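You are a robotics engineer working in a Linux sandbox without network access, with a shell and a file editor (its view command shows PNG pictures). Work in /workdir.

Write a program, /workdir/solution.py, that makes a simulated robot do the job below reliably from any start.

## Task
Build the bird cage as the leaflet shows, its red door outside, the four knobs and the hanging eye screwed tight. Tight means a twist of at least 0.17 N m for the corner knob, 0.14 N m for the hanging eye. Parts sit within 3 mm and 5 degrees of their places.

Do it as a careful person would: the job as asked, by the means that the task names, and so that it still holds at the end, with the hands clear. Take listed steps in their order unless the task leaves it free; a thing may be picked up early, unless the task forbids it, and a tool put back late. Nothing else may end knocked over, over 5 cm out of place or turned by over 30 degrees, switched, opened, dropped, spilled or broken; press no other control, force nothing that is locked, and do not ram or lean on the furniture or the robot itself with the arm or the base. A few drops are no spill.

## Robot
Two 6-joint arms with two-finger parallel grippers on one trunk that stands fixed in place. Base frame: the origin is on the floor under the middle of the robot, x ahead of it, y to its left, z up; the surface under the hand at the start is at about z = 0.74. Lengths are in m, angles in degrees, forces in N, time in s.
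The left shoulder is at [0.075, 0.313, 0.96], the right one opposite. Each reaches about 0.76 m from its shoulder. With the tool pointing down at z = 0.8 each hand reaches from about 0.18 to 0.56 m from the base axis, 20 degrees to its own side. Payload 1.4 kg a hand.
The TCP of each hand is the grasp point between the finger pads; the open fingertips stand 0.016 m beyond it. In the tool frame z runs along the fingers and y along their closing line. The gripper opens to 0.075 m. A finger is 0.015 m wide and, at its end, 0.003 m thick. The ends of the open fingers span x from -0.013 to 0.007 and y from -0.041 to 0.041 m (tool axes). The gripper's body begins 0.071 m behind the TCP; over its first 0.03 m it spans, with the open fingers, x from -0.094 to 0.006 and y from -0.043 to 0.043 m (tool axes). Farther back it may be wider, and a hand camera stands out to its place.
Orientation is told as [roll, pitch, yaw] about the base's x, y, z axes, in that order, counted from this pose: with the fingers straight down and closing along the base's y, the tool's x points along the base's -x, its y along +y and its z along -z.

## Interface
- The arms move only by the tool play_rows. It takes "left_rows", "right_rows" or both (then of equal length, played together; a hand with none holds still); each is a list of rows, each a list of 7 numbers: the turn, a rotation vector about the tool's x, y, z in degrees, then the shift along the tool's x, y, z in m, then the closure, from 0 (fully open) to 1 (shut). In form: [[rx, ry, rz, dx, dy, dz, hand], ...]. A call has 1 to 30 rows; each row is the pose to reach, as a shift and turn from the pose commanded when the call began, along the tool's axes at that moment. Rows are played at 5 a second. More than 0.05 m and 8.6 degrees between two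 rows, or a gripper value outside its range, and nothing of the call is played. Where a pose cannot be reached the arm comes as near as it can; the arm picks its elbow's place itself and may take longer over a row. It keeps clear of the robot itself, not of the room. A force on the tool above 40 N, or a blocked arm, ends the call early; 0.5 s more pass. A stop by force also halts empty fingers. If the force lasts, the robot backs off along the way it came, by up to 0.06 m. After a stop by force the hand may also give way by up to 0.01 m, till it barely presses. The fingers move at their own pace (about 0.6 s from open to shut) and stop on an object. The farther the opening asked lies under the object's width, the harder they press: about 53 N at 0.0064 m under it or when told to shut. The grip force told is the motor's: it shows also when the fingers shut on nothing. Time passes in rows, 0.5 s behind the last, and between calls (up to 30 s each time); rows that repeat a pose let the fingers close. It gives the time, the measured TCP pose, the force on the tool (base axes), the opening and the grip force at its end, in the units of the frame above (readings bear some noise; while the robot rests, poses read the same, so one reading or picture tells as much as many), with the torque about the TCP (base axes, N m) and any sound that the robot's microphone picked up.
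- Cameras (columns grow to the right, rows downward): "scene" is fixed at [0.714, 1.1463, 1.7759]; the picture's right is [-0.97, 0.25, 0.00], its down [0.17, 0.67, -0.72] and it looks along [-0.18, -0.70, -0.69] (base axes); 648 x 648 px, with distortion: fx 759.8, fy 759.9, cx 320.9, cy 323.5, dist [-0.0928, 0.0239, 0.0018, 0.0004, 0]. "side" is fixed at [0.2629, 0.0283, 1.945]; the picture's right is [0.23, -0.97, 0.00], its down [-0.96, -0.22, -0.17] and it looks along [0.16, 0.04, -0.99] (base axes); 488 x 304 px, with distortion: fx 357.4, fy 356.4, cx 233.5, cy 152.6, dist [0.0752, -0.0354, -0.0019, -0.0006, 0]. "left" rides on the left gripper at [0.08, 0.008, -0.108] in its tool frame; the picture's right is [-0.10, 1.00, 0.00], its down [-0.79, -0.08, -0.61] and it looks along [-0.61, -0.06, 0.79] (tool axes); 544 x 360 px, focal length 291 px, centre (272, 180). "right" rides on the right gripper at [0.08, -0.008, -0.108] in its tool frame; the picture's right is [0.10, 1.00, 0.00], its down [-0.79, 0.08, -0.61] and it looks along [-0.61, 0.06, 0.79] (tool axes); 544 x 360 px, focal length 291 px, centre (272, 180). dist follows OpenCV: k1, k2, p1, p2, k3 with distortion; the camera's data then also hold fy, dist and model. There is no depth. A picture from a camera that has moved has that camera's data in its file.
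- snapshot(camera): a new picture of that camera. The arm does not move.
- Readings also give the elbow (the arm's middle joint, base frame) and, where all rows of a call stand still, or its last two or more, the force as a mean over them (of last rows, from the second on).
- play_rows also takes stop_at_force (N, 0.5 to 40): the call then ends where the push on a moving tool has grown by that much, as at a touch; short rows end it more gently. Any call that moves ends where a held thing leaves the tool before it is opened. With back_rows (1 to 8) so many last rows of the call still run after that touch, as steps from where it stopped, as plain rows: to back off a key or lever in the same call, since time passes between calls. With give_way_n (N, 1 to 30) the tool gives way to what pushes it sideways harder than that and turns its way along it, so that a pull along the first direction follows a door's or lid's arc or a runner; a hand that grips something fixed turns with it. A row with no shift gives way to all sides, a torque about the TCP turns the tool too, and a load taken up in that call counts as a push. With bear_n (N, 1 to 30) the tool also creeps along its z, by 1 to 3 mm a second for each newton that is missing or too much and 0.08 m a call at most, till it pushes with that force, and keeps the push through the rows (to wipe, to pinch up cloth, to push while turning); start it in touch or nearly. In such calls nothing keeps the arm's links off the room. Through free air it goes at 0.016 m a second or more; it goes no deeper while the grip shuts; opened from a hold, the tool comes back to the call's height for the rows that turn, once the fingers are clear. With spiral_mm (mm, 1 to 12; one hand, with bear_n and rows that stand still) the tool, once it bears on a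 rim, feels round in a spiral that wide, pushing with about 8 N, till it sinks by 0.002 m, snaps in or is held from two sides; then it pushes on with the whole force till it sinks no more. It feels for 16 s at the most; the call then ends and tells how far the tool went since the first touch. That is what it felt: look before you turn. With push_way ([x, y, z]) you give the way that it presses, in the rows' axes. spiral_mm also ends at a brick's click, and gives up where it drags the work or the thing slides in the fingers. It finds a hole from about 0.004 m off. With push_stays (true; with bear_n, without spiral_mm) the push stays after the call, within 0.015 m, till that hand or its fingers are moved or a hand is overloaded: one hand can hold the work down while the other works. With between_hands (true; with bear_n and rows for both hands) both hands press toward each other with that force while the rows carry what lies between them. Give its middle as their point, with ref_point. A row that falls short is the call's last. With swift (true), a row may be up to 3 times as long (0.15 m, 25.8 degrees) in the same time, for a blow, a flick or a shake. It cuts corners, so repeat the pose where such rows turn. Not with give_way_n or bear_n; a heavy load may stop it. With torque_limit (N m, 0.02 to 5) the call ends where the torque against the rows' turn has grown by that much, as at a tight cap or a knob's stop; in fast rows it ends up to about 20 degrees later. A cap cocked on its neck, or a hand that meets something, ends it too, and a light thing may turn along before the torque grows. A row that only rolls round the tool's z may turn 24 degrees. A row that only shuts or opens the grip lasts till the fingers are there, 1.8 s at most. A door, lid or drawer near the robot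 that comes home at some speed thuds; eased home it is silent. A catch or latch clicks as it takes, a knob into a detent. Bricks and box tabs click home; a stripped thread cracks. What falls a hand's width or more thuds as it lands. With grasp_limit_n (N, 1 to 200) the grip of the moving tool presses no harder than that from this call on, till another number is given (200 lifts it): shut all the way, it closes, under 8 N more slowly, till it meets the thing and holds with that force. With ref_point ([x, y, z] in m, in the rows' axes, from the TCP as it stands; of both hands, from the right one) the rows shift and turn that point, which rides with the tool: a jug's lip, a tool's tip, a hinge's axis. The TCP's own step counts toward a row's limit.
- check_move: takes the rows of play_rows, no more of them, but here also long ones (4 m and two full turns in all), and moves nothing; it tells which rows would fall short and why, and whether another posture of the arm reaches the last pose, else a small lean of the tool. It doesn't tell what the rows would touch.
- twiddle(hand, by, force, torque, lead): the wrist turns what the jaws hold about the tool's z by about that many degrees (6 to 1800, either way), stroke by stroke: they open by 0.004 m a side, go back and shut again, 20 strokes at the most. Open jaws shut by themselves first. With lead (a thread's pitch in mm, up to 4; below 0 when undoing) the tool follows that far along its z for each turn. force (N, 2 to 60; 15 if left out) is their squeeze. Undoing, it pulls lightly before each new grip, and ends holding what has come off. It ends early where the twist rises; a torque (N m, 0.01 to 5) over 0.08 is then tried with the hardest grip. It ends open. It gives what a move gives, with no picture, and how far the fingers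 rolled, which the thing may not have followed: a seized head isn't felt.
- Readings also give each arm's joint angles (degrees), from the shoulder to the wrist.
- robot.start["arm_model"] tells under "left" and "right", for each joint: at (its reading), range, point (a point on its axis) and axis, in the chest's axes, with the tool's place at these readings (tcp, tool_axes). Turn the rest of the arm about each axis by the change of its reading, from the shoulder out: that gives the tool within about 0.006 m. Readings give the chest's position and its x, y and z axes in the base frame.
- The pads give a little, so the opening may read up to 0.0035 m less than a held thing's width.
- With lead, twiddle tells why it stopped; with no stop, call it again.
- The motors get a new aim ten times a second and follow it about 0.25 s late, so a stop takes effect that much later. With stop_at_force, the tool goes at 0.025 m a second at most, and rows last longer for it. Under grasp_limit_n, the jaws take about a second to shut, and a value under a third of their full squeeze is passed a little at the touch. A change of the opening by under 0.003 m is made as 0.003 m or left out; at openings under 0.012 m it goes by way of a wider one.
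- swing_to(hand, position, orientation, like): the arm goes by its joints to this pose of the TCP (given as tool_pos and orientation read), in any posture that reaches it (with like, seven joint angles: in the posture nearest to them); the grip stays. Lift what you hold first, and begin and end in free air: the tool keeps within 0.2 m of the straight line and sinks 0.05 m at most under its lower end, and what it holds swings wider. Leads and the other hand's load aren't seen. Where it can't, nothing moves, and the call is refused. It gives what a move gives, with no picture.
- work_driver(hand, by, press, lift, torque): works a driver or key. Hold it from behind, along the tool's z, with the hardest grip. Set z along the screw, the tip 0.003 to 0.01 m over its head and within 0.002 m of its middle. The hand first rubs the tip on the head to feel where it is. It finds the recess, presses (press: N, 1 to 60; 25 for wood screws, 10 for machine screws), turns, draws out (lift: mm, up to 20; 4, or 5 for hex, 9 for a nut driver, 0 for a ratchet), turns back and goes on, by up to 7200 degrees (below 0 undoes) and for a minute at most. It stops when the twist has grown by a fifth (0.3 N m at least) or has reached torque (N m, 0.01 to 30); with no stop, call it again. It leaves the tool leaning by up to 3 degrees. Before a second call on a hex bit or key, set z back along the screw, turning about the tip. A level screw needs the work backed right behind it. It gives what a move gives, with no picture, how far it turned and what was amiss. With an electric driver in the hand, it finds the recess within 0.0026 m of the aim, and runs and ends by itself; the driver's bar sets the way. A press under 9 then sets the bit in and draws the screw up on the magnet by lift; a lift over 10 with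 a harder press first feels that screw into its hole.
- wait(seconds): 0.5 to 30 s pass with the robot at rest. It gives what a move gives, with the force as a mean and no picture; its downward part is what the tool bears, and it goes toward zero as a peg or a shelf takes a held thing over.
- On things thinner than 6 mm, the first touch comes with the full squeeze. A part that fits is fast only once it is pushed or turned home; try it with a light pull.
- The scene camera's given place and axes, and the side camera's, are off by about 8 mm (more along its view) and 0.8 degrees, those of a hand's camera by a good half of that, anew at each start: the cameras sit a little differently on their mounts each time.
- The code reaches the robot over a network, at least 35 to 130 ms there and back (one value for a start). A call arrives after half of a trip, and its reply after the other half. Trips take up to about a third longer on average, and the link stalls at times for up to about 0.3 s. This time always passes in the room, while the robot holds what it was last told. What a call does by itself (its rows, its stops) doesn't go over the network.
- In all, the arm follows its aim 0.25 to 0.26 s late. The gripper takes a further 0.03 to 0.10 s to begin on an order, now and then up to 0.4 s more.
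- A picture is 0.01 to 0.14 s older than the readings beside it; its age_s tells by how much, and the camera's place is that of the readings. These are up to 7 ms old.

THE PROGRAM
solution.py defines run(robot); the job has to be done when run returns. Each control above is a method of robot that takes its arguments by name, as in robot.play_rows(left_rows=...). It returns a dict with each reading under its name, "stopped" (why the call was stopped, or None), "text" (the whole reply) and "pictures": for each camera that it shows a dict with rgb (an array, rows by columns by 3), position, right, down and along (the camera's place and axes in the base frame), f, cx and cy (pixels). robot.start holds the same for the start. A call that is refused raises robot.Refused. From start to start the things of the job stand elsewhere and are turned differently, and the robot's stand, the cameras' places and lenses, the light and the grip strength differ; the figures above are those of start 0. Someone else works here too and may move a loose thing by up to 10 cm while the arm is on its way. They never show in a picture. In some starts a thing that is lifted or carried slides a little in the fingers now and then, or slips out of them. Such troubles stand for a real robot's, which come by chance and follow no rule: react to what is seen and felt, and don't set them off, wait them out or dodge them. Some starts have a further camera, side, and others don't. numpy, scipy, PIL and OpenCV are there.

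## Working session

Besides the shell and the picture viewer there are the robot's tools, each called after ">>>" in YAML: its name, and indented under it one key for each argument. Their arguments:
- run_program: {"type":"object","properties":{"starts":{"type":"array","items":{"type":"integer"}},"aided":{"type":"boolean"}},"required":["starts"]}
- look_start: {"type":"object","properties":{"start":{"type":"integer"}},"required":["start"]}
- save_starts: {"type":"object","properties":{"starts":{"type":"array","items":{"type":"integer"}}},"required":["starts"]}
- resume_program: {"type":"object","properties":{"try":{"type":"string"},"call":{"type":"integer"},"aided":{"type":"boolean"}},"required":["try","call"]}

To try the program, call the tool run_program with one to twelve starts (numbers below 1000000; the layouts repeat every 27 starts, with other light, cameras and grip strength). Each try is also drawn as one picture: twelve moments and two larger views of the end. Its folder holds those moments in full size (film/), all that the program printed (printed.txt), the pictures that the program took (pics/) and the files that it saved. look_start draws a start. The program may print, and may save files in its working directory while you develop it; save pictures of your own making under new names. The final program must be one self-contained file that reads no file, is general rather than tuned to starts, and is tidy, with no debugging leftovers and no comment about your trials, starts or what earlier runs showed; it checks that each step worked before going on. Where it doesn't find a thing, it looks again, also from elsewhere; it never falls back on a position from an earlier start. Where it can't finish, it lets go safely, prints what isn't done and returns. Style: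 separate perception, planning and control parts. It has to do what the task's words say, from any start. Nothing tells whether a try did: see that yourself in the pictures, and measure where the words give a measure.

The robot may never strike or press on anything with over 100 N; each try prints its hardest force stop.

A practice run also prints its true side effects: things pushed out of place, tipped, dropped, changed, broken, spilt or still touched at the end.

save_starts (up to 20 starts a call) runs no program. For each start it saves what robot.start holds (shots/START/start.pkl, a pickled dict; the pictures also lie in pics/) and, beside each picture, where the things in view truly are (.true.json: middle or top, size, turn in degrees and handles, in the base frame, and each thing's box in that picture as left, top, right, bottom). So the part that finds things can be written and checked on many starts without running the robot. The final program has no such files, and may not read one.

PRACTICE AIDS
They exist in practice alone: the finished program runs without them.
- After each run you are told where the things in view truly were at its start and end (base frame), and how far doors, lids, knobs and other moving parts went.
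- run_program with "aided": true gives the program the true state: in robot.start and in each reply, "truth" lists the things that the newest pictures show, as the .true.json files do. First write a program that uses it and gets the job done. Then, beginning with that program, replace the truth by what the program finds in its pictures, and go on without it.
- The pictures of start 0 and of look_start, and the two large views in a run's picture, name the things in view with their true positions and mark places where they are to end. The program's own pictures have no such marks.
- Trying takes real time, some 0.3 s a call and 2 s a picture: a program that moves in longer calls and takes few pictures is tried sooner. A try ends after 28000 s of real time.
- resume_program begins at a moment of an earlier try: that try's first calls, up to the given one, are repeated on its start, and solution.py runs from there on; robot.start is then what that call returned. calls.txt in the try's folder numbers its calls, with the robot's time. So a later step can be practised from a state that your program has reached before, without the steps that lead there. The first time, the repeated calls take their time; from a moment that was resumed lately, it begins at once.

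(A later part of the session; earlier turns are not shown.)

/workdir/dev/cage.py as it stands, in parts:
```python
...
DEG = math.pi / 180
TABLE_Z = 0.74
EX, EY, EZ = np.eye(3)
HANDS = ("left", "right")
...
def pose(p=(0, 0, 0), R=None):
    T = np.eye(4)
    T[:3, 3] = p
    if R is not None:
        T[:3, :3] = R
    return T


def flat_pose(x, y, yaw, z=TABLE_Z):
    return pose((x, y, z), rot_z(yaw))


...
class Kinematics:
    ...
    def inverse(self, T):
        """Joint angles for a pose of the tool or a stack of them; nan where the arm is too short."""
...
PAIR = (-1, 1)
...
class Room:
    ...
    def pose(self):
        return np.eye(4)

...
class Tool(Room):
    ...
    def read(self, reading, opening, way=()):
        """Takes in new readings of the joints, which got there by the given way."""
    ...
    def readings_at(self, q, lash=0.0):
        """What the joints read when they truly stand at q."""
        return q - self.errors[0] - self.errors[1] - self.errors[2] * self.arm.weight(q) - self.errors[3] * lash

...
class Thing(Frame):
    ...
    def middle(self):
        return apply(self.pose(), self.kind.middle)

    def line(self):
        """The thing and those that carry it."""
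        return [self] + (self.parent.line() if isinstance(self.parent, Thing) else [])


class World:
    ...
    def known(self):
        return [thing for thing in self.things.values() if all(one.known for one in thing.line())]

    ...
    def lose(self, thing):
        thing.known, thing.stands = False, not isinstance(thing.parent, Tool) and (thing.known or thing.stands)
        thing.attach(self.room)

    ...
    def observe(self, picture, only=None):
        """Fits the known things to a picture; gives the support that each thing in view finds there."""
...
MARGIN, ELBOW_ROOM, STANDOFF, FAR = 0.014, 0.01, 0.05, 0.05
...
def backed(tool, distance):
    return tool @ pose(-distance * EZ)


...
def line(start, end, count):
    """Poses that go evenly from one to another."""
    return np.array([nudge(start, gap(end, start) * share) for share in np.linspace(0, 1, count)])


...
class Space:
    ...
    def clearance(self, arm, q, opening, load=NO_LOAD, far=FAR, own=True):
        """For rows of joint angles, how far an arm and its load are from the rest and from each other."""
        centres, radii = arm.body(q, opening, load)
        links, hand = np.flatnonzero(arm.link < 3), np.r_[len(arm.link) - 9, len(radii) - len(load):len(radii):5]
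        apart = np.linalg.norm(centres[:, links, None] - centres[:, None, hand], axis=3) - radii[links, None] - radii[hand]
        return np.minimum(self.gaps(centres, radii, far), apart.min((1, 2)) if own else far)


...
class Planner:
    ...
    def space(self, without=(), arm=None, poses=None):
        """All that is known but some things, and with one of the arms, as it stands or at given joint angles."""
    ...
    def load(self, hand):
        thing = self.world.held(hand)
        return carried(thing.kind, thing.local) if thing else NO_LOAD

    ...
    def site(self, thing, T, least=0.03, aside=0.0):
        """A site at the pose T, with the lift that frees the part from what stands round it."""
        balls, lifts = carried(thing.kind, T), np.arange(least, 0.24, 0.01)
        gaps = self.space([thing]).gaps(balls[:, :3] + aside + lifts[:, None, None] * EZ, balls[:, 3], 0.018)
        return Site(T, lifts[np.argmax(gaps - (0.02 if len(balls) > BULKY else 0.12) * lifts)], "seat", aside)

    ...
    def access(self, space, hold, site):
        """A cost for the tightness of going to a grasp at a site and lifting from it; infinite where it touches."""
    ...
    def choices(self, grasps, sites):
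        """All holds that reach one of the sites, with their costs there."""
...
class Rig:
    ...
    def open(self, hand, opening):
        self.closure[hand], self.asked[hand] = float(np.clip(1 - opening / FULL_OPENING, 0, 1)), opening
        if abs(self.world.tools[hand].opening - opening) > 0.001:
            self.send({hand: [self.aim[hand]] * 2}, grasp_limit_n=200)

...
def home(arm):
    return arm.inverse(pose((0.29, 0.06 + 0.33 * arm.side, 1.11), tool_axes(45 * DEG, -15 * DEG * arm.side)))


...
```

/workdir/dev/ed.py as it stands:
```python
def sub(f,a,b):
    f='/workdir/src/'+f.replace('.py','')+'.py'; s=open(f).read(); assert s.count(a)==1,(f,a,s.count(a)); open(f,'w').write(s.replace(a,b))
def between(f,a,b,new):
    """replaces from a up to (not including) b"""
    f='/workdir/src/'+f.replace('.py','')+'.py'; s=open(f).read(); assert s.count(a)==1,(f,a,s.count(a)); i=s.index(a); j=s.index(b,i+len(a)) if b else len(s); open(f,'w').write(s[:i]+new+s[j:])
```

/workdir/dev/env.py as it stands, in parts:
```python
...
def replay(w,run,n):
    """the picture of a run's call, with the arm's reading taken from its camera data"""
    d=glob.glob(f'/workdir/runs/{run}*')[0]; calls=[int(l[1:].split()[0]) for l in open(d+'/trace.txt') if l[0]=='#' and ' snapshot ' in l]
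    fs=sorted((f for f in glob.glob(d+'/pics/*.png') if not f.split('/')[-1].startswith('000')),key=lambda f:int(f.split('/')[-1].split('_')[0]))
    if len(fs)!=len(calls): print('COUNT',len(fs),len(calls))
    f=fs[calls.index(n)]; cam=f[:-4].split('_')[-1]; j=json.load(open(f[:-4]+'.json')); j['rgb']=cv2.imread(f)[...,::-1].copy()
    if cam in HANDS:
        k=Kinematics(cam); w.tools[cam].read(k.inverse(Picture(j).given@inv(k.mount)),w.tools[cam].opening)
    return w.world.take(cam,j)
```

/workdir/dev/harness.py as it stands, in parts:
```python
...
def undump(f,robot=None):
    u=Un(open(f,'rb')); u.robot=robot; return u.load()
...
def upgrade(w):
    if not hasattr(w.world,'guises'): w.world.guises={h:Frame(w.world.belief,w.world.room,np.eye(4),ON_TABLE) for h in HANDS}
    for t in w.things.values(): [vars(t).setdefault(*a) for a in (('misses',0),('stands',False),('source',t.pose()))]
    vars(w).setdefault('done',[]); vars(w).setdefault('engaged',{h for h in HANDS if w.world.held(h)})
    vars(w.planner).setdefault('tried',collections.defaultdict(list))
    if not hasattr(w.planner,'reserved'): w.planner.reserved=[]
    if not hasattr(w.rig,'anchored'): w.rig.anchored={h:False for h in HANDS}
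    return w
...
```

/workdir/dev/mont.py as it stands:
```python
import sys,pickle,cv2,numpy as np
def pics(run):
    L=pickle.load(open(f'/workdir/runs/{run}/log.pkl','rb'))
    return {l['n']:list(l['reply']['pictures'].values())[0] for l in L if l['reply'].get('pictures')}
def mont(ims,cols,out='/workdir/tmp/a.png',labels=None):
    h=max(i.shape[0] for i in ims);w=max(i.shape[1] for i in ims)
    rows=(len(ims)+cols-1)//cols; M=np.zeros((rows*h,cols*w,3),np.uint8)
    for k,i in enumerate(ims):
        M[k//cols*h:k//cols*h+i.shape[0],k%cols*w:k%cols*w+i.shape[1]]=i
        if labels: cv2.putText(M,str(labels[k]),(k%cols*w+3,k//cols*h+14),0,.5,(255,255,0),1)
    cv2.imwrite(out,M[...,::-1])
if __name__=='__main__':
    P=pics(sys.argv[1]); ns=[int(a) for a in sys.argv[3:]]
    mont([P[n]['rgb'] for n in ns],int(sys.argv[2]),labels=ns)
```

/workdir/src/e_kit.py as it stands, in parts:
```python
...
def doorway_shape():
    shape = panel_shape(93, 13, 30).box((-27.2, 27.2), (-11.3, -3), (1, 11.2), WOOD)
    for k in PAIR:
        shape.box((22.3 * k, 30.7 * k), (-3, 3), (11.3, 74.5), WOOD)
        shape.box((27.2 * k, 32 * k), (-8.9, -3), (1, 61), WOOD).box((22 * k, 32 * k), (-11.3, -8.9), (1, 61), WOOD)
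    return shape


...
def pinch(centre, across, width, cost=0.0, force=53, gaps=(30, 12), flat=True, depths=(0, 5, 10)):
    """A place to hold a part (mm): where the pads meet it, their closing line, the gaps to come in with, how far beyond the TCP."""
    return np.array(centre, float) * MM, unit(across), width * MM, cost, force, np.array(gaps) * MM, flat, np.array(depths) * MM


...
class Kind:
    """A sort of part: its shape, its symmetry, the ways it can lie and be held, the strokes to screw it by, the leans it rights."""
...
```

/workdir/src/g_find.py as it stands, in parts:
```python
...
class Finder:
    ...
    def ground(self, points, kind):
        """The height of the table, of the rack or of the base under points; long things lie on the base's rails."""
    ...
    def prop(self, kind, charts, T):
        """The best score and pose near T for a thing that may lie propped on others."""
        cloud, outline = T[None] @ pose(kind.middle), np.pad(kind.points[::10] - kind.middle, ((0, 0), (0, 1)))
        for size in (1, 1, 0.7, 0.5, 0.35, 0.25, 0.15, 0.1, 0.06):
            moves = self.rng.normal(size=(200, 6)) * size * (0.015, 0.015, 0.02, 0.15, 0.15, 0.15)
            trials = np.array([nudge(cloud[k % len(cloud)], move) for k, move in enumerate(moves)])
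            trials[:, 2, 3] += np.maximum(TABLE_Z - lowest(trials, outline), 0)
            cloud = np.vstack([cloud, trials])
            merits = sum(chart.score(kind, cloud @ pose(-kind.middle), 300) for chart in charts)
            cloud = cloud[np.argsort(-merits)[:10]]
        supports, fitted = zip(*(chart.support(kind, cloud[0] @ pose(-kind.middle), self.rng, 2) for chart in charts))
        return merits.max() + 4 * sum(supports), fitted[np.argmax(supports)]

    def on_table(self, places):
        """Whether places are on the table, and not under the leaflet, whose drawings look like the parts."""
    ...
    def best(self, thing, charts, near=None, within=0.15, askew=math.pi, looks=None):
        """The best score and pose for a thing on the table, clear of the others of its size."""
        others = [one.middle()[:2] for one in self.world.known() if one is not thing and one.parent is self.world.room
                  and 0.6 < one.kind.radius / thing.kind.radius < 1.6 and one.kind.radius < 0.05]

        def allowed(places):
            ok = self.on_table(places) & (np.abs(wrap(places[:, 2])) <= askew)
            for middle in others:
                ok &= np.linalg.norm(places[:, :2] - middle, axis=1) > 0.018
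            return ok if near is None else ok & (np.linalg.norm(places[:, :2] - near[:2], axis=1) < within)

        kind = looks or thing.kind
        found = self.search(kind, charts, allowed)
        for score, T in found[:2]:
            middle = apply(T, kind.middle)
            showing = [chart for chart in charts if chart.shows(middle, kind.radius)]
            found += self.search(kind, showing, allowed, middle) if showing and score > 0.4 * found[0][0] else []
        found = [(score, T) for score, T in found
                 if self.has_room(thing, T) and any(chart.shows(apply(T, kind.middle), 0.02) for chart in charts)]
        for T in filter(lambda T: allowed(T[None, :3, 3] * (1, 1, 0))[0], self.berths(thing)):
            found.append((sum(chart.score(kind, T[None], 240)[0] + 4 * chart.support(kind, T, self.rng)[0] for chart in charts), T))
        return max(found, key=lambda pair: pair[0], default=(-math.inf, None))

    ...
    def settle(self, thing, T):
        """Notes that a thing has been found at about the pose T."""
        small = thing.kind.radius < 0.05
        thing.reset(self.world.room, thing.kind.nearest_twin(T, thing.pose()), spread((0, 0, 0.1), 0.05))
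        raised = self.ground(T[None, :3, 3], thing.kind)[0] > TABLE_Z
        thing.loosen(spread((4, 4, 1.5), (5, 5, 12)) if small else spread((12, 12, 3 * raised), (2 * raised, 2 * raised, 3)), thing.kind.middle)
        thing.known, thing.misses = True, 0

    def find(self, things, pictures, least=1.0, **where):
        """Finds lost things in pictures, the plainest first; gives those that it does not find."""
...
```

```bash
cd /workdir; cat src/e_kit.py
```

```text
# ---------------------------------------------------------------------------- geometry: the kit

PAIR = (-1, 1)
QUADRANTS = tuple(itertools.product(PAIR, PAIR))


def base_shape():
    shape = Shape().box((-115, 115), (-85, 85), (2.5, 15), WOOD, bevel=2.5).box((-105, 105), (-75, 75), (0, 2.5), WOOD, edges=False)
    for k in PAIR:
        shape.box((-89.7, 89.7), (60 * k, 80.2 * k), (15, 23.4), WOOD, bevel=1.5)
        shape.box((89.7 * k, 110 * k), (-59.7, 59.7), (15, 23.4), WOOD, bevel=1.5)
    for k, j in QUADRANTS:
        shape.tube((100 * k, 70 * j, 15), (100 * k, 70 * j, 196), 2.1, BRASS, rims=False)
    return shape


def tray_shape():
    shape = Shape().box((-85.8, 85.8), (-55.8, 55.8), (0, 4.5), GREEN)
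    for k in PAIR:
        shape.box((-89, 89), (55.8 * k, 59 * k), (0, 16.4), GREEN).box((85.8 * k, 89 * k), (-55.8, 55.8), (0, 16.4), GREEN)
        shape.tube((28 * k, 22 * k, 4.5), (28 * k, 22 * k, 26), 9.7, GREEN, 6.6)
        shape.tube((60 * k, -31 * k, 4.5), (60 * k, -31 * k, 11.1), 20.1, GREEN, 16.9)
    return shape


def cup_shape():
    return Shape().tube((0, 0, 0), (0, 0, 30), 16, YELLOW, 13.7).tube((0, 0, 0), (0, 0, 2), 13.7, YELLOW, edges=False)


def perch_shape():
    return Shape().tube((0, 0, 0), (0, 0, 73), 5, CANE).tube((-30, 0, 73), (30, 0, 73), 6, CANE)


def post_shape():
    shape = Shape().box((-6.5, 6.5), (-6.5, 6.5), (0, 160), DARK)
    for k, j in QUADRANTS:
        shape.box((3.3 * k, 10 * k), (3.3 * j, 10 * j), (0, 160), DARK, bevel=1.5)
    return shape


def bar_places(count):
    return (np.arange(count) - (count - 1) / 2) * 12.06


def panel_shape(half, bars, gateway=0.0):
    shape, inner = Shape(), half - 8.3
    for k in PAIR:
        shape.box((inner * k, half * k), (-3, 3), (0, 151.4), WOOD)
    for z in ((0, 11.3), (74.5, 79.7), (138, 151.4)):
        shape.box((-inner, inner), (-3, 3), z, WOOD)
    for x in bar_places(bars):
        shape.tube((x, 0, 79.7 if abs(x) < gateway else 11.3), (x, 0, 138), 1.3, CANE, rims=False, edges=False)
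    return shape


def doorway_shape():
    shape = panel_shape(93, 13, 30).box((-27.2, 27.2), (-11.3, -3), (1, 11.2), WOOD)
    for k in PAIR:
        shape.box((22.3 * k, 30.7 * k), (-3, 3), (11.3, 74.5), WOOD)
        shape.box((27.2 * k, 32 * k), (-8.9, -3), (1, 61), WOOD).box((22 * k, 32 * k), (-11.3, -8.9), (1, 61), WOOD)
    return shape


def door_shape():
    shape = Shape().box((-19, 19), (-2.1, 2.1), (0, 8.2), RED).box((-19, 19), (-2.1, 2.1), (50, 66), RED)
    for k in PAIR:
        shape.box((19 * k, 26 * k), (-2.1, 2.1), (0, 66), RED)
    for x in (-9.5, 0, 9.5):
        shape.tube((x, 0, 8.2), (x, 0, 50), 1.3, CANE, rims=False)
    return shape.box((-6.8, 6.8), (-22, -2.1), (52, 65), RED)


def roof_shape():
    shape = Shape().box((-51.3, 51.3), (-7.5, 7.5), (36.6, 53), WOOD).tube((0, 0, 53), (0, 0, 63), 2.1, BRASS, rims=False)
    for k in PAIR:
        shape.box((-115, 115), (58 * k, 85 * k), (0, 7.3), WOOD).box((88 * k, 115 * k), (-58, 58), (0, 7.3), WOOD)
        for share in np.linspace(-1, 1, 13):
            shape.tube((81 * share, 60 * k, 7), (48 * share, 6 * k, 38), 1.4, CANE, rims=False, edges=False)
        for share in np.linspace(-1, 1, 8):
            shape.tube((90 * k, 48 * share, 7), (50 * k, 5 * share, 38), 1.4, CANE, rims=False, edges=False)
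    for k, j in QUADRANTS:
        shape.tube((100 * k, 70 * j, 7.3), (100 * k, 70 * j, 7.35), 3.1, HOLE)
    return shape


def knob_shape():
    shape = Shape().tube((0, 0, 0), (0, 0, 15.2), 12, DARK).tube((0, 0, 15.2), (0, 0, 17.7), 9, DARK, edges=False)
    return shape.tube((0, 0, 17.7), (0, 0, 24), 4.5, DARK, edges=False).ball((0, 0, 24.5), 5.6, DARK)


def eye_shape():
    shape = Shape().tube((0, 0, 0), (0, 0, 9.5), 10, BRASS).tube((0, 0, 9.5), (0, 0, 12.5), 6.5, BRASS, edges=False)
    angles = np.arange(17) * math.pi / 8
    ring = np.stack([14.3 * np.sin(angles), 0 * angles, 28.3 + 14.3 * np.cos(angles)], 1)
    for a, b in zip(ring, ring[1:]):
        shape.tube(a, b, 2.1, BRASS, rims=False)
    return shape


def rack_shape():
    """The rack, seen from the long panel's slot."""
    shape = Shape().box((-290.6, 30), (-110.3, 185.8), (0, 8), PINE)
    for (x, half), (k, j) in itertools.product(((0, 93), (-60, 93), (-120, 63), (-180, 63)), QUADRANTS):
        shape.box((x + 3.7 * j, x + 10.5 * j), ((half - 9.5) * k, (half + 2) * k), (8, 48), PINE)
    for x in (-120, -200):
        shape.tube((x, 148, 8), (x, 148, 24.3), 12.2, PINE, 6.4)
    for y in (85, 28.3, -28.3, -85):
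        shape.tube((-250, y, 8), (-250, y, 48), 2, BRASS, edges=False)
    for k, j in QUADRANTS:
        shape.box((2.9 * j - 20, 9.7 * j - 20), (146.2 + 16.5 * k, 146.2 + 28 * k), (8, 32), PINE)
    return shape


def table_shape():
    return Shape().box((-350, 350), (-600, 600), (-25, 0), TABLE)


def leaflet_shape():
    return Shape().box((0, 306), (-211, 211), (-1, 0), PAPER, rot_y(-60 * DEG))


def pinch(centre, across, width, cost=0.0, force=53, gaps=(30, 12), flat=True, depths=(0, 5, 10)):
    """A place to hold a part (mm): where the pads meet it, their closing line, the gaps to come in with, how far beyond the TCP."""
    return np.array(centre, float) * MM, unit(across), width * MM, cost, force, np.array(gaps) * MM, flat, np.array(depths) * MM


def around(count):
    return [(math.cos(a), math.sin(a), 0) for a in np.arange(count) * math.pi / count]


def panel_pinches(half, bars):
    rails = [pinch((x, 0, 144), EY, 6, abs(x) / 60, gaps=(24, 14)) for x in np.linspace(12 - half, half - 12, 7)]
    stiles = [pinch(((half - 5) * k, 0, z), EY, 6, 1.5, gaps=(24, 14)) for k in PAIR for z in (130, 77)]
    span = 3 if bars % 2 else 4
    return rails + stiles + [pinch((0, 0, z), EX, 12.06 * (span - 1) + 2.6, 2.0, 30, (5,), False) for z in (122, 104)]


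class Grasp:
    """The tool's pose in a part's frame, with the pinch that it makes."""

    def __init__(self, tool, hold, opening, cost):
        self.tool, self.opening, self.cost = tool, min(opening, FULL_OPENING), cost
        self.centre, self.across, self.width, _, self.force, _, self.flat, *_ = self.hold = hold

    def fills(self, opening):
        """Whether the part is between fingers that are shut to this opening."""
        return max(self.width - 0.0045, self.width / 4) < opening < self.width + 0.003


Hold = collections.namedtuple("Hold", "hand grasp")


class Kind:
    """A sort of part: its shape, its symmetry, the ways it can lie and be held, the strokes to screw it by, the leans it rights."""

    def __init__(self, shape, folds=1, ups=(EZ,), stands=0, pinches=(), swings=(), leans=()):
        self.shape, self.pinches, self.swings, self.leans = shape.done(), pinches, swings, leans
        self.twins = [pose(R=rot_z(2 * math.pi * k / folds)) for k in range(folds)]
        self.middle = (shape.lo + shape.hi) / 2
        self.radius = np.linalg.norm(shape.hi - shape.lo) / 2
        self.points, self.normals, self.materials, self.area = shape.skin(1500, np.random.default_rng(0))
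        self.rests = [self.resting(align(up, EZ)) for up in ups]
        self.stands = self.rests[:stands]

    def resting(self, R):
        """The pose in which the part, turned by R, lies on the plane z = 0 with its middle over the origin."""
        return pose(-(R @ self.middle) * (1, 1, 0) - (self.points @ R[2]).min() * EZ, R)

    def balls(self):
        return self.shape.cover(min(0.015, self.radius / 2.5))

    def grasps(self):
        """Every pinch from every side from which the hand gets at it without touching the part."""
        hand, found = Kinematics("left"), []
        for hold in self.pinches:
            centre, across, width, cost, _, gaps, _, depths = hold
            palm = hand.balls[hand.link == 6]
            balls = np.vstack([hand.fingers(width + gaps[-1]), hand.fingers(width + 0.004), palm + (0, 0, 0, 0.004),
                               palm * (1, -1, 1, 1) + (0, 0, 0, 0.004)])
            for angle, flip, depth in itertools.product(np.arange(24) * 15 * DEG, PAIR, depths):
                tool = pose(centre, align(EY, across * flip) @ rot_y(angle)) @ pose(-depth * EZ)
                if (self.shape.distance(apply(tool, balls[:, :3])) > balls[:, 3]).all():
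                    found += [Grasp(tool, hold, width + slack, cost + 30 * abs(depth - 0.003) + 25 * (gaps[0] - slack))
                              for slack in gaps]
        return found

    def nearest_twin(self, T, other):
        """Of the poses that look the same as T, the one that is turned least from another."""
        return max((T @ twin for twin in self.twins), key=lambda U: np.trace(U[:3, :3].T @ other[:3, :3]))


LEANS = (0, 12, 20, 20, 26)
KINDS = {
    "table": Kind(table_shape()),
    "leaflet": Kind(leaflet_shape()),
    "rack": Kind(rack_shape()),
    "base": Kind(base_shape(), 2, stands=1, pinches=[
        pinch((100 * k, 70 * j, z), across, 4.2, flat=False, gaps=(26,), depths=(2,))
        for k, j in QUADRANTS for z in (70, 110, 150) for across in around(8)]),
    "tray": Kind(tray_shape(), 2, stands=1, pinches=[
        pinch((28 * k, 22 * k, 19), across, 19.4, flat=False, gaps=(22,), depths=(0, 4, 7))
        for k in PAIR for across in around(12)]),
    "cup": Kind(cup_shape(), 24, (EZ, EX), 1, [pinch((0, 0, 21), across, 32, 0, 18, (26, 12), False)
                                                   for across in around(12)]),
    "perch": Kind(perch_shape(), 2, (EZ, EY), pinches=[
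        pinch((0, 0, 73), EY, 12, gaps=(24, 12)), pinch((0, 0, 73), EX, 60, 0.3, gaps=(15,))] + [
        pinch((0, 0, 52), across, 10, 0.6, flat=False, gaps=(24, 12)) for across in around(6)]),
    "post": Kind(post_shape(), 4, (EZ, EX), pinches=[
        pinch((0, 0, z), across, width, cost + (width > 20), flat=width == 20, gaps=(24, 13))
        for z, cost in ((80, 0.4), (105, 0), (125, 0.1), (145, 1.5)) for across, width in zip(around(4), (20, 28.3) * 2)]),
    "short": Kind(panel_shape(63, 8), 2, (EZ, EY), pinches=panel_pinches(63, 8)),
    "long": Kind(panel_shape(93, 13), 2, (EZ, EY), pinches=panel_pinches(93, 13)),
    "doorway": Kind(doorway_shape(), 1, (EZ, -EY, (0, 1, -0.09)), pinches=panel_pinches(93, 13)),
    "door": Kind(door_shape(), 1, ((0, 0.934, 0.358), -EY, (0.72, 0.7, 0), (-0.72, 0.7, 0), (0, 0.05, -1)), 1, [
        pinch((0, -14, 59), EX, 14, gaps=(22, 12))] + [pinch((0, 0, z), EX, 52, 0.4, 35, (20, 12)) for z in (14, 33, 56)] + [
        pinch((x, 0, z), EY, 4, 0.8, gaps=(20,)) for x, z in ((0, 5), (-21, 33), (21, 33), (-18, 58), (18, 58))],
        leans=(0, 0, 15, 25, 35)),
    "roof": Kind(roof_shape(), 2, stands=1, pinches=[pinch((x, 0, 47), EY, 15, abs(x) / 60, gaps=(20,)) for x in (-24, 0, 24)] + [
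        pinch((0, 0, 60.5), across, 4.8, 2.0, flat=False, gaps=(20,)) for across in around(6)]),
    "knob": Kind(knob_shape(), 24, (EZ, EX, (1, 0, -0.59)), 2, [
        pinch((0, 0, 9), across, 23.6, flat=False, gaps=(22, 13, 7), depths=(7, 10.5)) for across in around(12)], range(30, 151, 10), LEANS),
    "eye": Kind(eye_shape(), 2, (EZ, (0, 1, -0.2)), 2, [
        pinch((0, 0, 28.3), EY, 4.2, gaps=(42, 22), depths=(0,)),
        pinch((0, 0, 28.3), EX, 32.8, 1.5, flat=False, gaps=(22, 12), depths=(0, 5))] + [
        pinch((0, 0, 5), across, 20, 0.3, flat=False, gaps=(22, 13, 7), depths=(7, 10.5)) for across in around(12)], (90,), LEANS),
}


def slot(x, y, z, yaw=0):
    return flat_pose(x * MM, y * MM, yaw * DEG, z * MM)


# Where the rack keeps its parts.
SLOTS = {"long": slot(0, 0, 8, -90), "doorway": slot(-60, 0, 8, -90), "short 1": slot(-180, 0, 8, -90), "short 2": slot(-120, 0, 8, -90),
         "perch 1": slot(-200, 148, 8, -90), "perch 2": slot(-120, 148, 8, -90), "post 1": slot(-250, -85, 8),
         "post 2": slot(-250, -28.3, 8), "post 3": slot(-250, 28.3, 8), "post 4": slot(-250, 85, 8)}
TABLE_FROM_RACK = slot(5, -265, 0)
SHELF = [slot(-150, 0, 51, yaw) @ pose(R=rot_x(-90 * DEG)) @ pose(-0.075 * EZ) for yaw in (0, 180)]
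FULL_RACK = Kind(functools.reduce(lambda shape, name: shape.include(KINDS[name.split()[0]].shape, SLOTS[name]), SLOTS, rack_shape()))
# Where the parts belong: in the base's frame, with the doorway on its -y side; the door in the doorway's frame.
SEATS = {"tray": [slot(0, 0, 15)], "cup": [slot(60 * k, -31 * k, 19) for k in PAIR],
         "perch": [slot(28 * k, 22 * k, 19, 90) for k in PAIR], "post": [slot(100 * k, 70 * j, 15) for k, j in QUADRANTS],
         "short": [slot(100 * k, 0, 23, 90) for k in PAIR], "long": [slot(0, 70, 23)], "doorway": [slot(0, -70, 23)],
         "door": [slot(0, -5.9, 11.2)], "roof": [slot(0, 0, 175)], "eye": [slot(0, 0, 228)],
         "knob": [slot(100 * k, 70 * j, 182.3) for k, j in QUADRANTS]}
# A part's way into its seat: the heights above it where its guide and its thread begin, the side that it comes from, and how far
# over its guide it is clear of the cage.
HEADROOM = 0.03
Way = collections.namedtuple("Way", "mouth thread aside headroom", defaults=(0.0, np.zeros(3), HEADROOM))
WAYS = {"tray": Way(0.0084), "cup": Way(0.0071), "perch": Way(0.022), "post": Way(0.181), "door": Way(0.0498, aside=-0.015 * EY),
        "roof": Way(0.021), "knob": Way(0.0137, 0.0065), "eye": Way(0.010, 0.006),
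        **dict.fromkeys(("short", "long", "doorway"), Way(0.152, headroom=0.045))}
TWISTS, SCREW_GRIPS, PITCH = {"knob": 0.17, "eye": 0.14}, {"knob": 28, "eye": 22}, 0.001
CAGE, CAGE_YAW = Shape().box((-115, 115), (-85, 85), (0, 215), WOOD).done(), -110 * DEG
# The table's block with the walls behind it, in the table's frame; the robot's stand; all that may stand on the table.
SURROUNDS = (Shape().box((-350, 350), (-600, 600), (-700, -25), TABLE).box((350, 450), (-900, 900), (-700, 900), TABLE)
             .box((-900, 450), (-700, -600), (-700, 900), TABLE).done())
STAND = (Shape().box((-130, 160), (-460, 460), (0, 860), BLACK).tube((-50, 0, 0), (-50, 0, 1900), 50, BLACK)
         .tube((60, 300, 0), (60, 300, 895), 58, BLACK).tube((60, -300, 0), (60, -300, 895), 58, BLACK).done())
UNSEEN = Shape().box((240, 1000), (-900, 900), (0, 945), TABLE).box((700, 1000), (-900, 900), (0, 1030), TABLE).done()
```

```bash
cd /workdir/dev; cat > e.py <<'E'
from ed import *
sub('g_find','''        found = [(score, T) for score, T in found
                 if self.has_room''','''        if thing.grasp and kind.radius > 0.06:
            found += [self.prop(kind, charts, T) for _, T in sorted(found, key=lambda pair: -pair[0])[:10]]
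        found = [(score, T) for score, T in found
                 if self.has_room''')
sub('g_find','''        return merits.max() + 4 * sum(supports), fitted[np.argmax(supports)]

    def on_table''','''        return 0.87 * (merits.max() + 4 * sum(supports)), fitted[np.argmax(supports)]

    def on_table''')
sub('g_find','''"""The best score and pose near T for a thing that may lie propped on others."""''','''"""The best pose near T for a thing that may lie propped on others, with a score that favours plain rests."""''')
sub('g_find','''raised = self.ground(T[None, :3, 3], thing.kind)[0] > TABLE_Z''','''raised = self.ground(T[None, :3, 3], thing.kind)[0] > TABLE_Z or thing.grasp is not None''')
E
python e.py
cat > t.py <<'E'
from env import *
cage.log=lambda *a:print('   ',*a); cage.mm=mm; cage.show=show; cage.tru=lambda *a:''
run,ck,a,b,name=sys.argv[1:6]; a,b=int(a),int(b)
w=upgrade(undump(f'/workdir/runs/{run}/ck/T{ck}.pkl')); k=w.things[name]; near=k.middle(); w.world.lose(k); w.engaged.clear()
calls=[int(l[1:].split()[0]) for l in open(f'/workdir/runs/{run}/trace.txt') if l[0]=='#' and ' snapshot ' in l]
pics=[]
for t in w.tools.values(): t.read(t.readings_at(home(t.arm)),.075)
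for n in calls:
    if a<=n<=b:
        p=replay(w,run,n); w.world.observe(p); pics.append(p)
        if p.name in HANDS: t=w.tools[p.name]; t.read(t.readings_at(home(t.arm)),.075)
print([p.name[0] for p in pics])
t0=time.time(); print(w.finder.find([k],pics,2+15*k.kind.radius,near=near,within=.15),time.time()-t0); print(k.pose())
print([t.name for t in w.things.values() if t.parent is w.things['base']])
class Stop(Exception): pass
def pick(*a): raise Stop
w.pick=pick
for step in (w.build_in, w.park, w.put_aside)[::1 if name=='doorway' else 2]:
    t0=time.time()
    try: step(k)
    except Stop: print(step.__name__,'OK',time.time()-t0)
    except Trouble as e: print(step.__name__,e,time.time()-t0)
E
python t.py 045_start227 635 638 656 doorway 2>&1 | cut -c1-250 & python t.py 045_start222 684 686 706 roof 2>&1 | cut -c1-250; wait; sed -n 270,365p ../src/h_plan.py
```

```text
['s', 'l', 'l', 'l', 's', 's']
       score doorway 28.5 [593. 245. 776.] 86
[] 11.088797569274902
[[-0.76 -0.25 -0.6   0.64]
 [ 0.59  0.11 -0.8   0.31]
 [ 0.27 -0.96  0.06  0.77]
 [ 0.    0.    0.    1.  ]]
['tray', 'cup 1', 'cup 2', 'perch 1', 'perch 2', 'post 1', 'post 2', 'post 3', 'post 4', 'short 1', 'short 2', 'long']
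    route doorway inf NONE
build_in there is no way to bring the doorway to its place 0.8362424373626709
    route doorway inf NONE
park there is no way to bring the doorway to its place 0.393052339553833
    route doorway inf NONE
put_aside there is no way to set the doorway aside 1.143082857131958
['s', 'l', 'r', 'r', 'r', 's', 's']
       score roof 38.7 [ 634. -233.  787.] 11
[] 13.354394674301147
[[ 0.3  -0.94  0.19  0.63]
 [ 0.95  0.29 -0.06 -0.23]
 [ 0.    0.2   0.98  0.76]
 [ 0.    0.    0.    1.  ]]
['tray', 'cup 1', 'cup 2', 'perch 1', 'perch 2', 'post 1', 'post 2', 'post 3', 'post 4', 'short 1', 'short 2', 'long', 'doorway']
    route roof 4.4 r[0,0,60]p45>seat
build_in OK 0.45343708992004395
    route roof 5.2 r[0,0,60]p60>table
put_aside OK 0.32921767234802246
        if not entries:
            return math.inf, None
        kind, rests = thing.kind, self.resting_sites(thing, thing.kind.stands)
        airs, drops = self.air_sites(thing, space) if kind.radius < 0.15 else [], [self.leaning(thing, site) for site in rests]
        lasts, last_costs = self.choices(kind.grasps, goals)
        holds = [*entries, *self.usable(lasts, last_costs + liking, access)]
        for sites in [[site for site in rests if abs(site.pose[2, 2] - rest[2, 2]) < 0.1][:20] for rest in kind.stands] + [airs[::40]]:
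            spare = self.choices(kind.grasps, sites)[0] if sites else []
            holds += [spare[i] for i in self.rng.permutation(len(spare))[:100]]
        holds = list(dict.fromkeys(holds))
        at_drop, at_rest, in_air, at_goal = (self.table(holds, sites) for sites in (drops, rests, airs, goals))
        n, own = len(holds), np.array([hold.grasp.cost for hold in holds])
        costs = np.full((n + 2, n + 2), np.inf)
        costs[n, :n] = [entries.get(hold, np.inf) + 0.01 for hold in holds]
        free = functools.cache(lambda i, k, letting_go: self.access(space, holds[i], (drops if letting_go else rests)[k]) < 1.2)
        by_table = soft_least(at_drop, at_rest) + 3
        by_air = soft_least(in_air, in_air) + self.hands_apart(holds) + (9 if kind.radius < 0.035 else 3.5)
        at_goal += liking + 0.01
        checked = set()
        for _ in range(1500):
            costs[:n, :n], costs[:n, n + 1] = np.minimum(by_table, by_air) + own, at_goal.min(1)
            way, legs = shortest(costs, n, n + 1), []
            if way is None:
                break
            last, k = way[-2], at_goal[way[-2]].argmin()
            if (last, k) not in checked:
                for k in np.argsort(at_goal[last])[:8]:
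                    at_goal[last, k] += access(holds[last], k) if (last, k) not in checked and at_goal[last, k] < math.inf else 0
                    checked.add((last, k))
                continue
            for i, j in zip(way[1:-2], way[2:-1]):
                links, both, sites = ((by_table, at_drop[i] + at_rest[j], drops) if by_table[i, j] < by_air[i, j]
                                      else (by_air, in_air[i] + in_air[j], airs))
                site = next((sites[m] for m in np.argsort(both)[:min(6, np.isfinite(both).sum())] if (
                    free(i, m, True) and free(j, m, False) if sites is drops else self.passing(space, holds[i], holds[j], sites[m]))), None)
                if site is None:
                    links[i, j] = np.inf
                    links[i] += 0.1
                    links[:, j] += 0.1
                    break
                legs.append((holds[i], site))
            else:
                return costs[way[:-1], way[1:]].sum(), legs + [(holds[last], goals[k])]
        return math.inf, None

    def carriage(self, thing, goals):
        """A hold for each hand, and the poses through which the two carry a heavy thing level to one of the goals."""
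        space, start, kind, options = self.space([thing]), thing.pose(), thing.kind, []
        for goal, lift in itertools.product(goals, (0.035, 0.055, 0.09, 0.13)):
            way = np.array([start, *line(shifted(start, lift * EZ), shifted(goal, lift * EZ), 9), goal])
            gaps = space.gaps(np.array([apply(T, kind.balls[:, :3]) for T in way[1:-1]]), kind.balls[:, 3])
            if gaps.min() < 0.004 or any(option[2][-1] is goal and option[3] > MARGIN for option in options):
                continue
            for (a, left, centres), (b, right, others) in itertools.product(*(self.bearers(hand, thing, way) for hand in HANDS)):
                one, two = left.grasp.centre[:2], right.grasp.centre[:2]
                if np.linalg.norm(one - two) > 0.1 and min(cdist(*pair).min() for pair in zip(centres, others)) > 0.12:
                    cost = a + b + 15 * np.linalg.norm(one + two) + 10 * lift + 8 * math.exp(-gaps.min() / 0.006)
                    options.append((cost, (left, right), [start, way[1], way[-2], goal], gaps.min()))
        if not options:
            raise NoWay(f"the hands cannot carry the {thing.name} to its place")
        log("carriage", *min(options, key=lambda option: option[0])[::3])
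        return min(options, key=lambda option: option[0])[1:3]

    def bearers(self, hand, thing, way):
        """A few holds for each rod with which a hand can follow the base's way; each with its cost and the arm's balls on the way."""
        arm, space, found, tries = self.world.tools[hand].arm, self.space([thing]), [], collections.Counter()
        ends = [(Space(space.placed + [(thing.kind.shape, T)]), Site(T, 0.0, "table")) for T in (way[0], way[-1])]
        costs = self.reach(hand, thing.kind.grasps, [Site(T, 0.0, "air") for T in way]).max(1)
        for i in np.argsort(costs + self.rng.uniform(0, 0.5, len(costs)))[:np.isfinite(costs).sum()]:
            hold = Hold(hand, thing.kind.grasps[i])
            rod = tuple(hold.grasp.centre[:2])
            tries[rod] += 1
            if tries[rod] < 60:
                q, cost = arm.inverse(way @ hold.grasp.tool), costs[i] + sum(self.access(near, hold, site) for near, site in ends)
                if cost < math.inf and space.clearance(arm, q, hold.grasp.opening).min() > 0.01:
                    found.append((cost, hold, arm.body(q, hold.grasp.opening)[0][:, :len(arm.balls)]))
                    tries[rod] += 12
        return found

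    def low_poses(self, thing, scatter, opening, slopes, least_pitch=0.0, rounds=25):
        """Free poses of a tool that an arm can reach, with its fingers low round a thing and their closing line between two slopes."""
        arm, points, space = self.world.tools["left"].arm, apply(thing.pose(), thing.kind.points), self.space([thing])
        palm = arm.balls[arm.link == 6]
        for _ in range(rounds):
            pitch, yaw, roll = self.rng.uniform((least_pitch, -math.pi, -math.pi), (1.25, math.pi, math.pi), (40000, 3)).T
            R = turns(2, yaw) @ turns(1, pitch) @ TOOL_DOWN @ turns(2, roll)
            tools = np.tile(np.eye(4), (len(R), 1, 1))
            tools[:, :3, :3], tools[:, :3, 3] = R, points.mean(0) - 0.006 * R[:, :, 2]
            tools = tools[np.digitize(np.abs(R[:, 2, 1]), slopes) == 1]
            tools[:, :2, 3] += self.rng.uniform(-scatter, scatter, (len(tools), 2))
            for balls, floor in ((arm.fingers(opening), points[:, 2].min()), (palm, TABLE_Z)):
                tools[:, 2, 3] += np.maximum(floor + 0.003 - lowest(tools, balls), 0)
            tools = tools[tools[:, 2, 3] < points[:, 2].max() + 0.008]
            tools = tools[np.isfinite([self.effort(hand, tool.arm.inverse(tools)) for hand, tool in self.world.tools.items()]).any(0)]
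            if len(tools):
                centres = palm[:, :3] @ tools[:, :3, :3].transpose(0, 2, 1) + tools[:, None, :3, 3]
```

```bash
cd /workdir/dev; cat >> t.py <<'E'
dump=pickle.dumps(k.pose()); open(f'/workdir/tmp/pose_{name}.pkl','wb').write(dump)
P=w.planner; space=P.space([k]); start=P.site(k,k.pose()); print('lift',start.lift)
holds,costs=P.choices(k.kind.grasps,[start]); print(len(holds))
import collections
c=collections.Counter()
for h,cost in zip(holds,costs[:,0]):
    arm=w.tools[h.hand].arm; tool=start.pose@h.grasp.tool
    cl=space.clearance(arm,arm.inverse(line(tool,backed(tool,STANDOFF),4)),h.grasp.opening,far=.015)
    c[h.hand,tuple((h.grasp.centre*1000).round()),round(cl.min()*1000/3)*3]+=1
print(sorted(c.items()))
for t in w.world.known(): 
    if t.parent is w.world.room: print(t.name,(t.middle()*1000).round())
E
python t.py 045_start227 635 638 656 doorway 2>&1 | cut -c1-1500 | tail -n 14
```

```text
lift 0.060000000000000005
266
[(('left', (np.float64(-27.0), np.float64(0.0), np.float64(144.0)), -42), 2), (('left', (np.float64(-27.0), np.float64(0.0), np.float64(144.0)), -39), 4), (('left', (np.float64(-27.0), np.float64(0.0), np.float64(144.0)), -15), 4), (('left', (np.float64(0.0), np.float64(0.0), np.float64(104.0)), -27), 2), (('left', (np.float64(0.0), np.float64(0.0), np.float64(104.0)), -24), 1), (('left', (np.float64(0.0), np.float64(0.0), np.float64(122.0)), -33), 1), (('left', (np.float64(0.0), np.float64(0.0), np.float64(144.0)), -39), 2), (('left', (np.float64(0.0), np.float64(0.0), np.float64(144.0)), -36), 2), (('left', (np.float64(0.0), np.float64(0.0), np.float64(144.0)), -27), 2), (('left', (np.float64(0.0), np.float64(0.0), np.float64(144.0)), -24), 4), (('left', (np.float64(27.0), np.float64(0.0), np.float64(144.0)), -36),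 4), (('left', (np.float64(27.0), np.float64(0.0), np.float64(144.0)), -33), 2), (('left', (np.float64(27.0), np.float64(0.0), np.float64(144.0)), -15), 2), (('left', (np.float64(27.0), np.float64(0.0), np.float64(144.0)), -6), 2), (('left', (np.float64(54.0), np.float64(0.0), np.float64(144.0)), -36), 4), (('left', (np.float64(54.0), np.float64(0.0), np.float64(144.0)), -33), 2), (('left', (np.float64(54.0), np.float64(0.0), np.float64(144.0)), -18), 2), (('left', (np.float64(54.0), np.float64(0.0), np.float64(144.0)), -15), 4), (('left', (np.float64(54.0), np.float64(0.0), np.float64(144.0)), -12), 6), (('left', (np.float64(54.0), np.float64(0.0), np.float64(144
leaflet [823.  56. 873.]
rack [549. 418. 764.]
base [405.   1. 838.]
doorway [593. 245. 776.]
door [426. 611. 745.]
roof [ 613. -180.  771.]
knob 1 [392. 198. 752.]
knob 2 [ 448. -326.  752.]
knob 3 [373. 513. 752.]
knob 4 [586. 184. 752.]
eye [ 470. -377.  762.]
```

```bash
cd /workdir/dev; cat > t2.py <<'E'
from env import *
import collections
cage.log=lambda *a:print('   ',*a); cage.mm=mm; cage.show=show; cage.tru=lambda *a:''
w=upgrade(undump(f'/workdir/runs/045_start227/ck/T635.pkl')); k=w.things['doorway']; w.world.lose(k); w.engaged.clear()
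for t in w.tools.values(): t.read(t.readings_at(home(t.arm)),.075)
w.finder.settle(k,pickle.load(open('/workdir/tmp/pose_doorway.pkl','rb')))
P=w.planner; space=P.space([k]); start=P.site(k,k.pose())
def rep(grasps):
    holds,costs=P.choices(grasps,[start]); c={}
    for h,cost in zip(holds,costs[:,0]):
        arm=w.tools[h.hand].arm; tool=start.pose@h.grasp.tool
        cl=space.clearance(arm,arm.inverse(line(tool,backed(tool,STANDOFF),4)),h.grasp.opening,far=.015)
        key=h.hand[0],*(h.grasp.centre*1000).round().astype(int).tolist(),int(abs(h.grasp.across).argmax())
        c[key]=max(c.get(key,(-99,)),(round(cl.min()*1000),round(float(cost),1),round(P.access(space,h,start),1)))
    for kv in sorted(c.items()): print(kv)
rep(k.kind.grasps)
kk=Kind(doorway_shape(),1,pinches=[pinch((88.85*s,0,z),EX,8.3,2.0,53,(8,),True,(0,5,10)) for s in PAIR for z in (30,50,100,120)]+[pinch((x,0,z),EX,12.06*2+2.6,2.0,30,(5,),False) for x in (-48.2,48.2) for z in (40,108)])
print(len(kk.grasps)); rep(kk.grasps)
E
python t2.py
```

```text
(('l', -27, 0, 144, 1), (-16, 3.0, inf))
(('l', 0, 0, 104, 0), (-25, 3.3, inf))
(('l', 0, 0, 122, 0), (-33, 3.4, inf))
(('l', 0, 0, 144, 1), (-24, 2.0, inf))
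(('l', 27, 0, 144, 1), (-7, 2.2, inf))
(('l', 54, 0, 144, 1), (-10, 2.8, inf))
(('l', 81, 0, 144, 1), (-7, 2.7, inf))
(('l', 88, 0, 77, 1), (-7, 3.2, inf))
(('l', 88, 0, 130, 1), (-3, 3.9, inf))
(('r', -27, 0, 144, 1), (-30, 2.2, inf))
(('r', 0, 0, 144, 1), (-19, 1.7, inf))
(('r', 27, 0, 144, 1), (-9, 2.1, inf))
(('r', 54, 0, 144, 1), (-12, 2.4, inf))
(('r', 81, 0, 144, 1), (-14, 3.0, inf))
(('r', 88, 0, 77, 1), (-30, 3.6, inf))
(('r', 88, 0, 130, 1), (-13, 3.0, inf))
712
(('l', 48, 0, 108, 0), (15, 4.3, 0.1))
(('l', 89, 0, 30, 0), (1, 2.8, inf))
(('l', 89, 0, 50, 0), (1, 3.0, inf))
(('l', 89, 0, 100, 0), (15, 3.7, 0.1))
(('l', 89, 0, 120, 0), (15, 3.3, 0.1))
(('r', 89, 0, 120, 0), (-15, 4.4, inf))
```

```bash
cd /workdir/dev; cat > e.py <<'E'
from ed import *
sub('e_kit','''    span = 3 if bars % 2 else 4
''','''    stiles += [pinch(((half - 4.2) * k, 0, z), EX, 8.3, 3.5, gaps=(8,), depths=(5, 10, 15.5)) for k in PAIR for z in (50, 110)]
    span = 3 if bars % 2 else 4
''')
E
python e.py; cat > t2.py <<'E'
from env import *
import collections
cage.log=lambda *a:print('   ',*a); cage.mm=mm; cage.show=show; cage.tru=lambda *a:''
w=upgrade(undump(f'/workdir/runs/045_start227/ck/T635.pkl')); k=w.things['doorway']; w.world.lose(k); w.engaged.clear()
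for t in w.tools.values(): t.read(t.readings_at(home(t.arm)),.075)
class Stop(Exception): pass
def pick(*a): raise Stop
w.pick=pick
print(len(k.kind.grasps))
poses=[pickle.load(open('/workdir/tmp/pose_doorway.pkl','rb'))]+[flat_pose(x,y,a*DEG)@k.kind.rests[r] for x,y,a,r in ((.42,-.25,20,1),(.42,-.25,130,2),(.36,.33,60,1),(.36,.33,200,2),(.62,.0,10,1),(.5,-.45,80,1))]
for T in poses:
    w.finder.settle(k,T); print((k.middle()*1000).round())
    for step in (w.build_in, w.park):
        t0=time.time()
        try: step(k)
        except Stop: break
        except Trouble as e: print(step.__name__,e,time.time()-t0)
E
python t2.py; sed -n 1,60p ../src/c_arm.py | grep -n -i finger
```

```text
1776
[593. 245. 776.]
    route doorway 11.1 l[89,0,110]p73>air r[0,0,144]p30>seat
[ 420. -250.  747.]
    route doorway 10.6 r[-89,0,50]p92>air l[0,0,144]p60>seat
[ 420. -250.  746.]
    route doorway 17.2 r[89,0,50]p59>air l[0,0,122]p40>air r[0,0,144]p60>seat
[360. 330. 747.]
    route doorway 10.7 l[-89,0,50]p58>air r[0,0,144]p45>seat
[360. 330. 746.]
    route doorway 16.4 l[89,0,50]p103>air r[54,0,144]p61>air l[0,0,144]p60>seat
[620.   0. 747.]
    route doorway inf NONE
build_in there is no way to bring the doorway to its place 0.007069587707519531
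    route doorway inf NONE
park there is no way to bring the doorway to its place 0.0062487125396728516
[ 500. -450.  747.]
    route doorway 12.9 r[89,0,50]p59>air l[0,0,144]p60>seat
9:# A finger's profile in mm: z, x of the straight edge, x of the flared edge, thickness, pad's setback.
10:FINGER = np.array([
20:    """The tool leaning by pitch from straight down toward the heading yaw, rolled about its fingers."""
51:        finger = []
53:            front, back, thick = (np.interp(-z, -FINGER[:, 0], FINGER[:, k]) for k in (1, 2, 3))
55:            finger += chain((front - thick / 2, thick / 2, z), (back + thick / 2, thick / 2, z), thick / 2, count)
56:        self.finger = np.array(finger + [(-6, 12, -72, 13), (-44, 12, -72, 13), (-80, 12, -72, 13)]) * MM
```

```bash
cd /workdir; grep -n "def slide" -B32 -A32 src/f_world.py; grep -n "hold \[" runs/045_start225/log.txt | head -30
```

```text
338-                group = [i for i in pending if i == lead or lead not in leaders and self.blur(
339-                    marks, rows[i], into @ frames[i].seen_from(frames[lead])[1], placed[i][1][:3, 3]) < min(3, blurs[lead] / 2)]
340-                support = self.lock(picture, frames[lead], placed, group, blurs[lead])
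341-                leaders.add(lead)
342-                if len(group) == 1:
343-                    supports[things[lead]], done = support, [lead]
344-            pending = [i for i in pending if i not in done]
345-        picture.place = picture.camera.pose()
346-        return supports
347-
348-    def retry(self, picture, things, widen, enough=0.0):
349-        """Fits things to a picture anew with more room for error, and keeps the outcome if they then fit much better."""
350-        before, saved = sum(picture.supports.get(thing, 0) for thing in things), self.belief.save()
351-        widen()
352-        supports = self.observe(picture, things)
353-        log("   retry", len(things), things[0].name, round(before, 2), round(sum(supports.values()), 2))
354-        if sum(supports.values()) > max(1.2 * before + 0.08, enough):
355-            picture.supports |= supports
356-        else:
357-            self.belief.restore(saved)
358-            picture.place = picture.camera.pose()
359-
360-    def profile(self, pictures, thing, axis, shifts):
361-        """For each of some shifts of a thing along one of its axes, the share of the edges across that axis that pictures show."""
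362-        things, counts = self.known(), np.array([[0.0], [3.0]])
363-        for picture in pictures:
364-            placed = self.placed(picture, things)
365-            marks = Marks(picture, placed, [things.index(one) for one in self.family(thing)], 2.5)
366-            counts = counts + marks.sweep(placed[things.index(thing)][1][:3, :3] @ axis, shifts, self.rng)
367-        self.counts = counts  # dev
368-        return counts[0] / counts[1]
369-
370:    def slide(self, picture, thing, axis, least, most):
371-        """Seeks a thing along one of its axes, since its edges along that axis fit as well when it has slid."""
372-        shifts = np.arange(least, most, 0.5 * MM)
373-        shares = self.profile([picture], thing, axis, shifts)
374-        shift = shifts[shares.argmax()]
375-        if abs(shift) > 0.004 and shares.max() > max(0.2, 2.5 * shares[np.abs(shifts) < 0.002].max()):
376-            log("SLID", thing.name, axis, round(shift * 1000, 1), round(shares.max(), 2))
377-            thing.local = thing.local @ pose(shift * axis)
378-            thing.loosen(np.pad(0.002 ** 2 * np.outer(*[thing.local[:3, :3] @ axis] * 2), (0, 3)))
379-            picture.supports |= self.observe(picture, self.family(thing))
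380-
381-    def floor(self, picture, T):
382-        """The part of a fit's error that more edges do not lessen."""
383-        distance, ray = max(np.linalg.norm(T[:3, 3]), 0.1), np.append(T[:3, 3], np.zeros(3))
384-        return spread(0.05 + 0.12 * distance / picture.f / MM, 0.05) + 0.002 ** 2 * np.outer(ray, ray)
385-
386-    def refine(self, marks, rows, thing, guess):
387-        T, slopes = thing.seen_from(marks.picture.camera)
388-        mean, precision = gap(T, guess), np.linalg.inv(slopes @ self.belief.cov @ slopes.T + self.floor(marks.picture, T))
389-        evidence = marks.settle(rows, marks.slopes(rows, guess[:3, 3]), mean, precision, mean, (2, 1.4, 1, 0.8, 0.8))
390-        if evidence.support > SUPPORTED:
391-            self.take_in(T, slopes, guess, evidence, self.floor(marks.picture, T))
392-        return evidence.support
393-
394-    def lock(self, picture, thing, placed, group, blur):
395-        """Seeks a thing whose place is in doubt, together with those that are well known relative to it."""
396-        T, slopes = thing.seen_from(picture.camera)
397-
398-        def make_marks(U):
399-            carry = U @ inv(T)
400-            return Marks(picture, [(shape, carry @ V if i in group else V) for i, (shape, V) in enumerate(placed)], group)
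401-
402-        floor = self.floor(picture, T) * (1 if len(group) == 1 else 9)
62:[66] hold [0.1 -0.2 -1.1 | 0.3 -2.2 0.3]
65:[68] hold [0.1 -0.1 -0.2 | 0.2 0.5 0.2]
84:[86] hold [0.6 0.0 0.2 | -0.0 1.5 0.5]
87:[89] hold [-0.0 -0.2 0.5 | -0.3 1.2 0.5]
93:[102] hold [0.6 0.3 -0.0 | -0.9 -0.7 0.2]
109:[118] hold [-0.3 0.0 -1.0 | -0.2 0.0 0.1]
112:[121] hold [-0.2 -0.3 -0.4 | 0.5 0.0 0.2]
132:[158] hold [0.1 1.5 -2.1 | -3.5 0.9 2.7]
135:[160] hold [1.1 0.1 -0.8 | 0.3 -0.3 -1.6]
144:[173] hold [-0.7 -0.1 0.0 | 1.1 -0.6 0.5]
147:[178] hold [-0.0 0.6 1.5 | -1.1 0.5 -0.0]
208:[212] hold [-0.5 0.3 0.2 | -0.3 0.6 0.2]
211:[217] hold [-0.6 -0.6 1.0 | 1.3 -1.4 -0.9]
262:[250] hold [-1.3 0.3 -0.5 | -0.2 -2.4 0.2]
265:[253] hold [-0.1 0.3 0.1 | -0.6 -0.5 -0.3]
283:[266] hold [-0.0 0.0 0.0 | -0.0 0.1 -0.1]
304:[282] hold [-0.1 0.0 0.1 | -0.1 -0.0 -0.0]
366:[321] hold [0.5 -1.3 0.1 | 1.0 0.2 -0.2]
369:[325] hold [-1.1 0.0 0.9 | 0.0 -0.6 -0.2]
412:[351] hold [-0.3 -1.0 0.4 | 0.8 -0.7 0.2]
415:[354] hold [-0.1 0.1 0.2 | -0.0 0.1 0.0]
454:[383] hold [-0.6 -0.9 0.4 | 0.3 -0.3 -0.4]
457:[386] hold [0.6 0.0 -1.3 | 0.0 0.6 0.0]
501:[417] hold [-0.1 -0.8 -0.7 | -1.5 0.2 -1.4]
504:[419] hold [-0.2 0.2 0.2 | -0.3 -0.1 -0.1]
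550:[447] hold [0.7 -0.3 -1.1 | 0.2 0.6 -0.1]
553:[450] hold [-0.9 -0.2 0.7 | 0.1 -0.5 -0.1]
597:[477] hold [0.7 0.5 0.8 | -0.1 0.1 0.2]
600:[479] hold [-0.5 -0.1 0.8 | -0.0 -0.5 -0.0]
640:[495] hold [1.3 -0.2 -0.7 | -0.2 0.5 -0.2]
```

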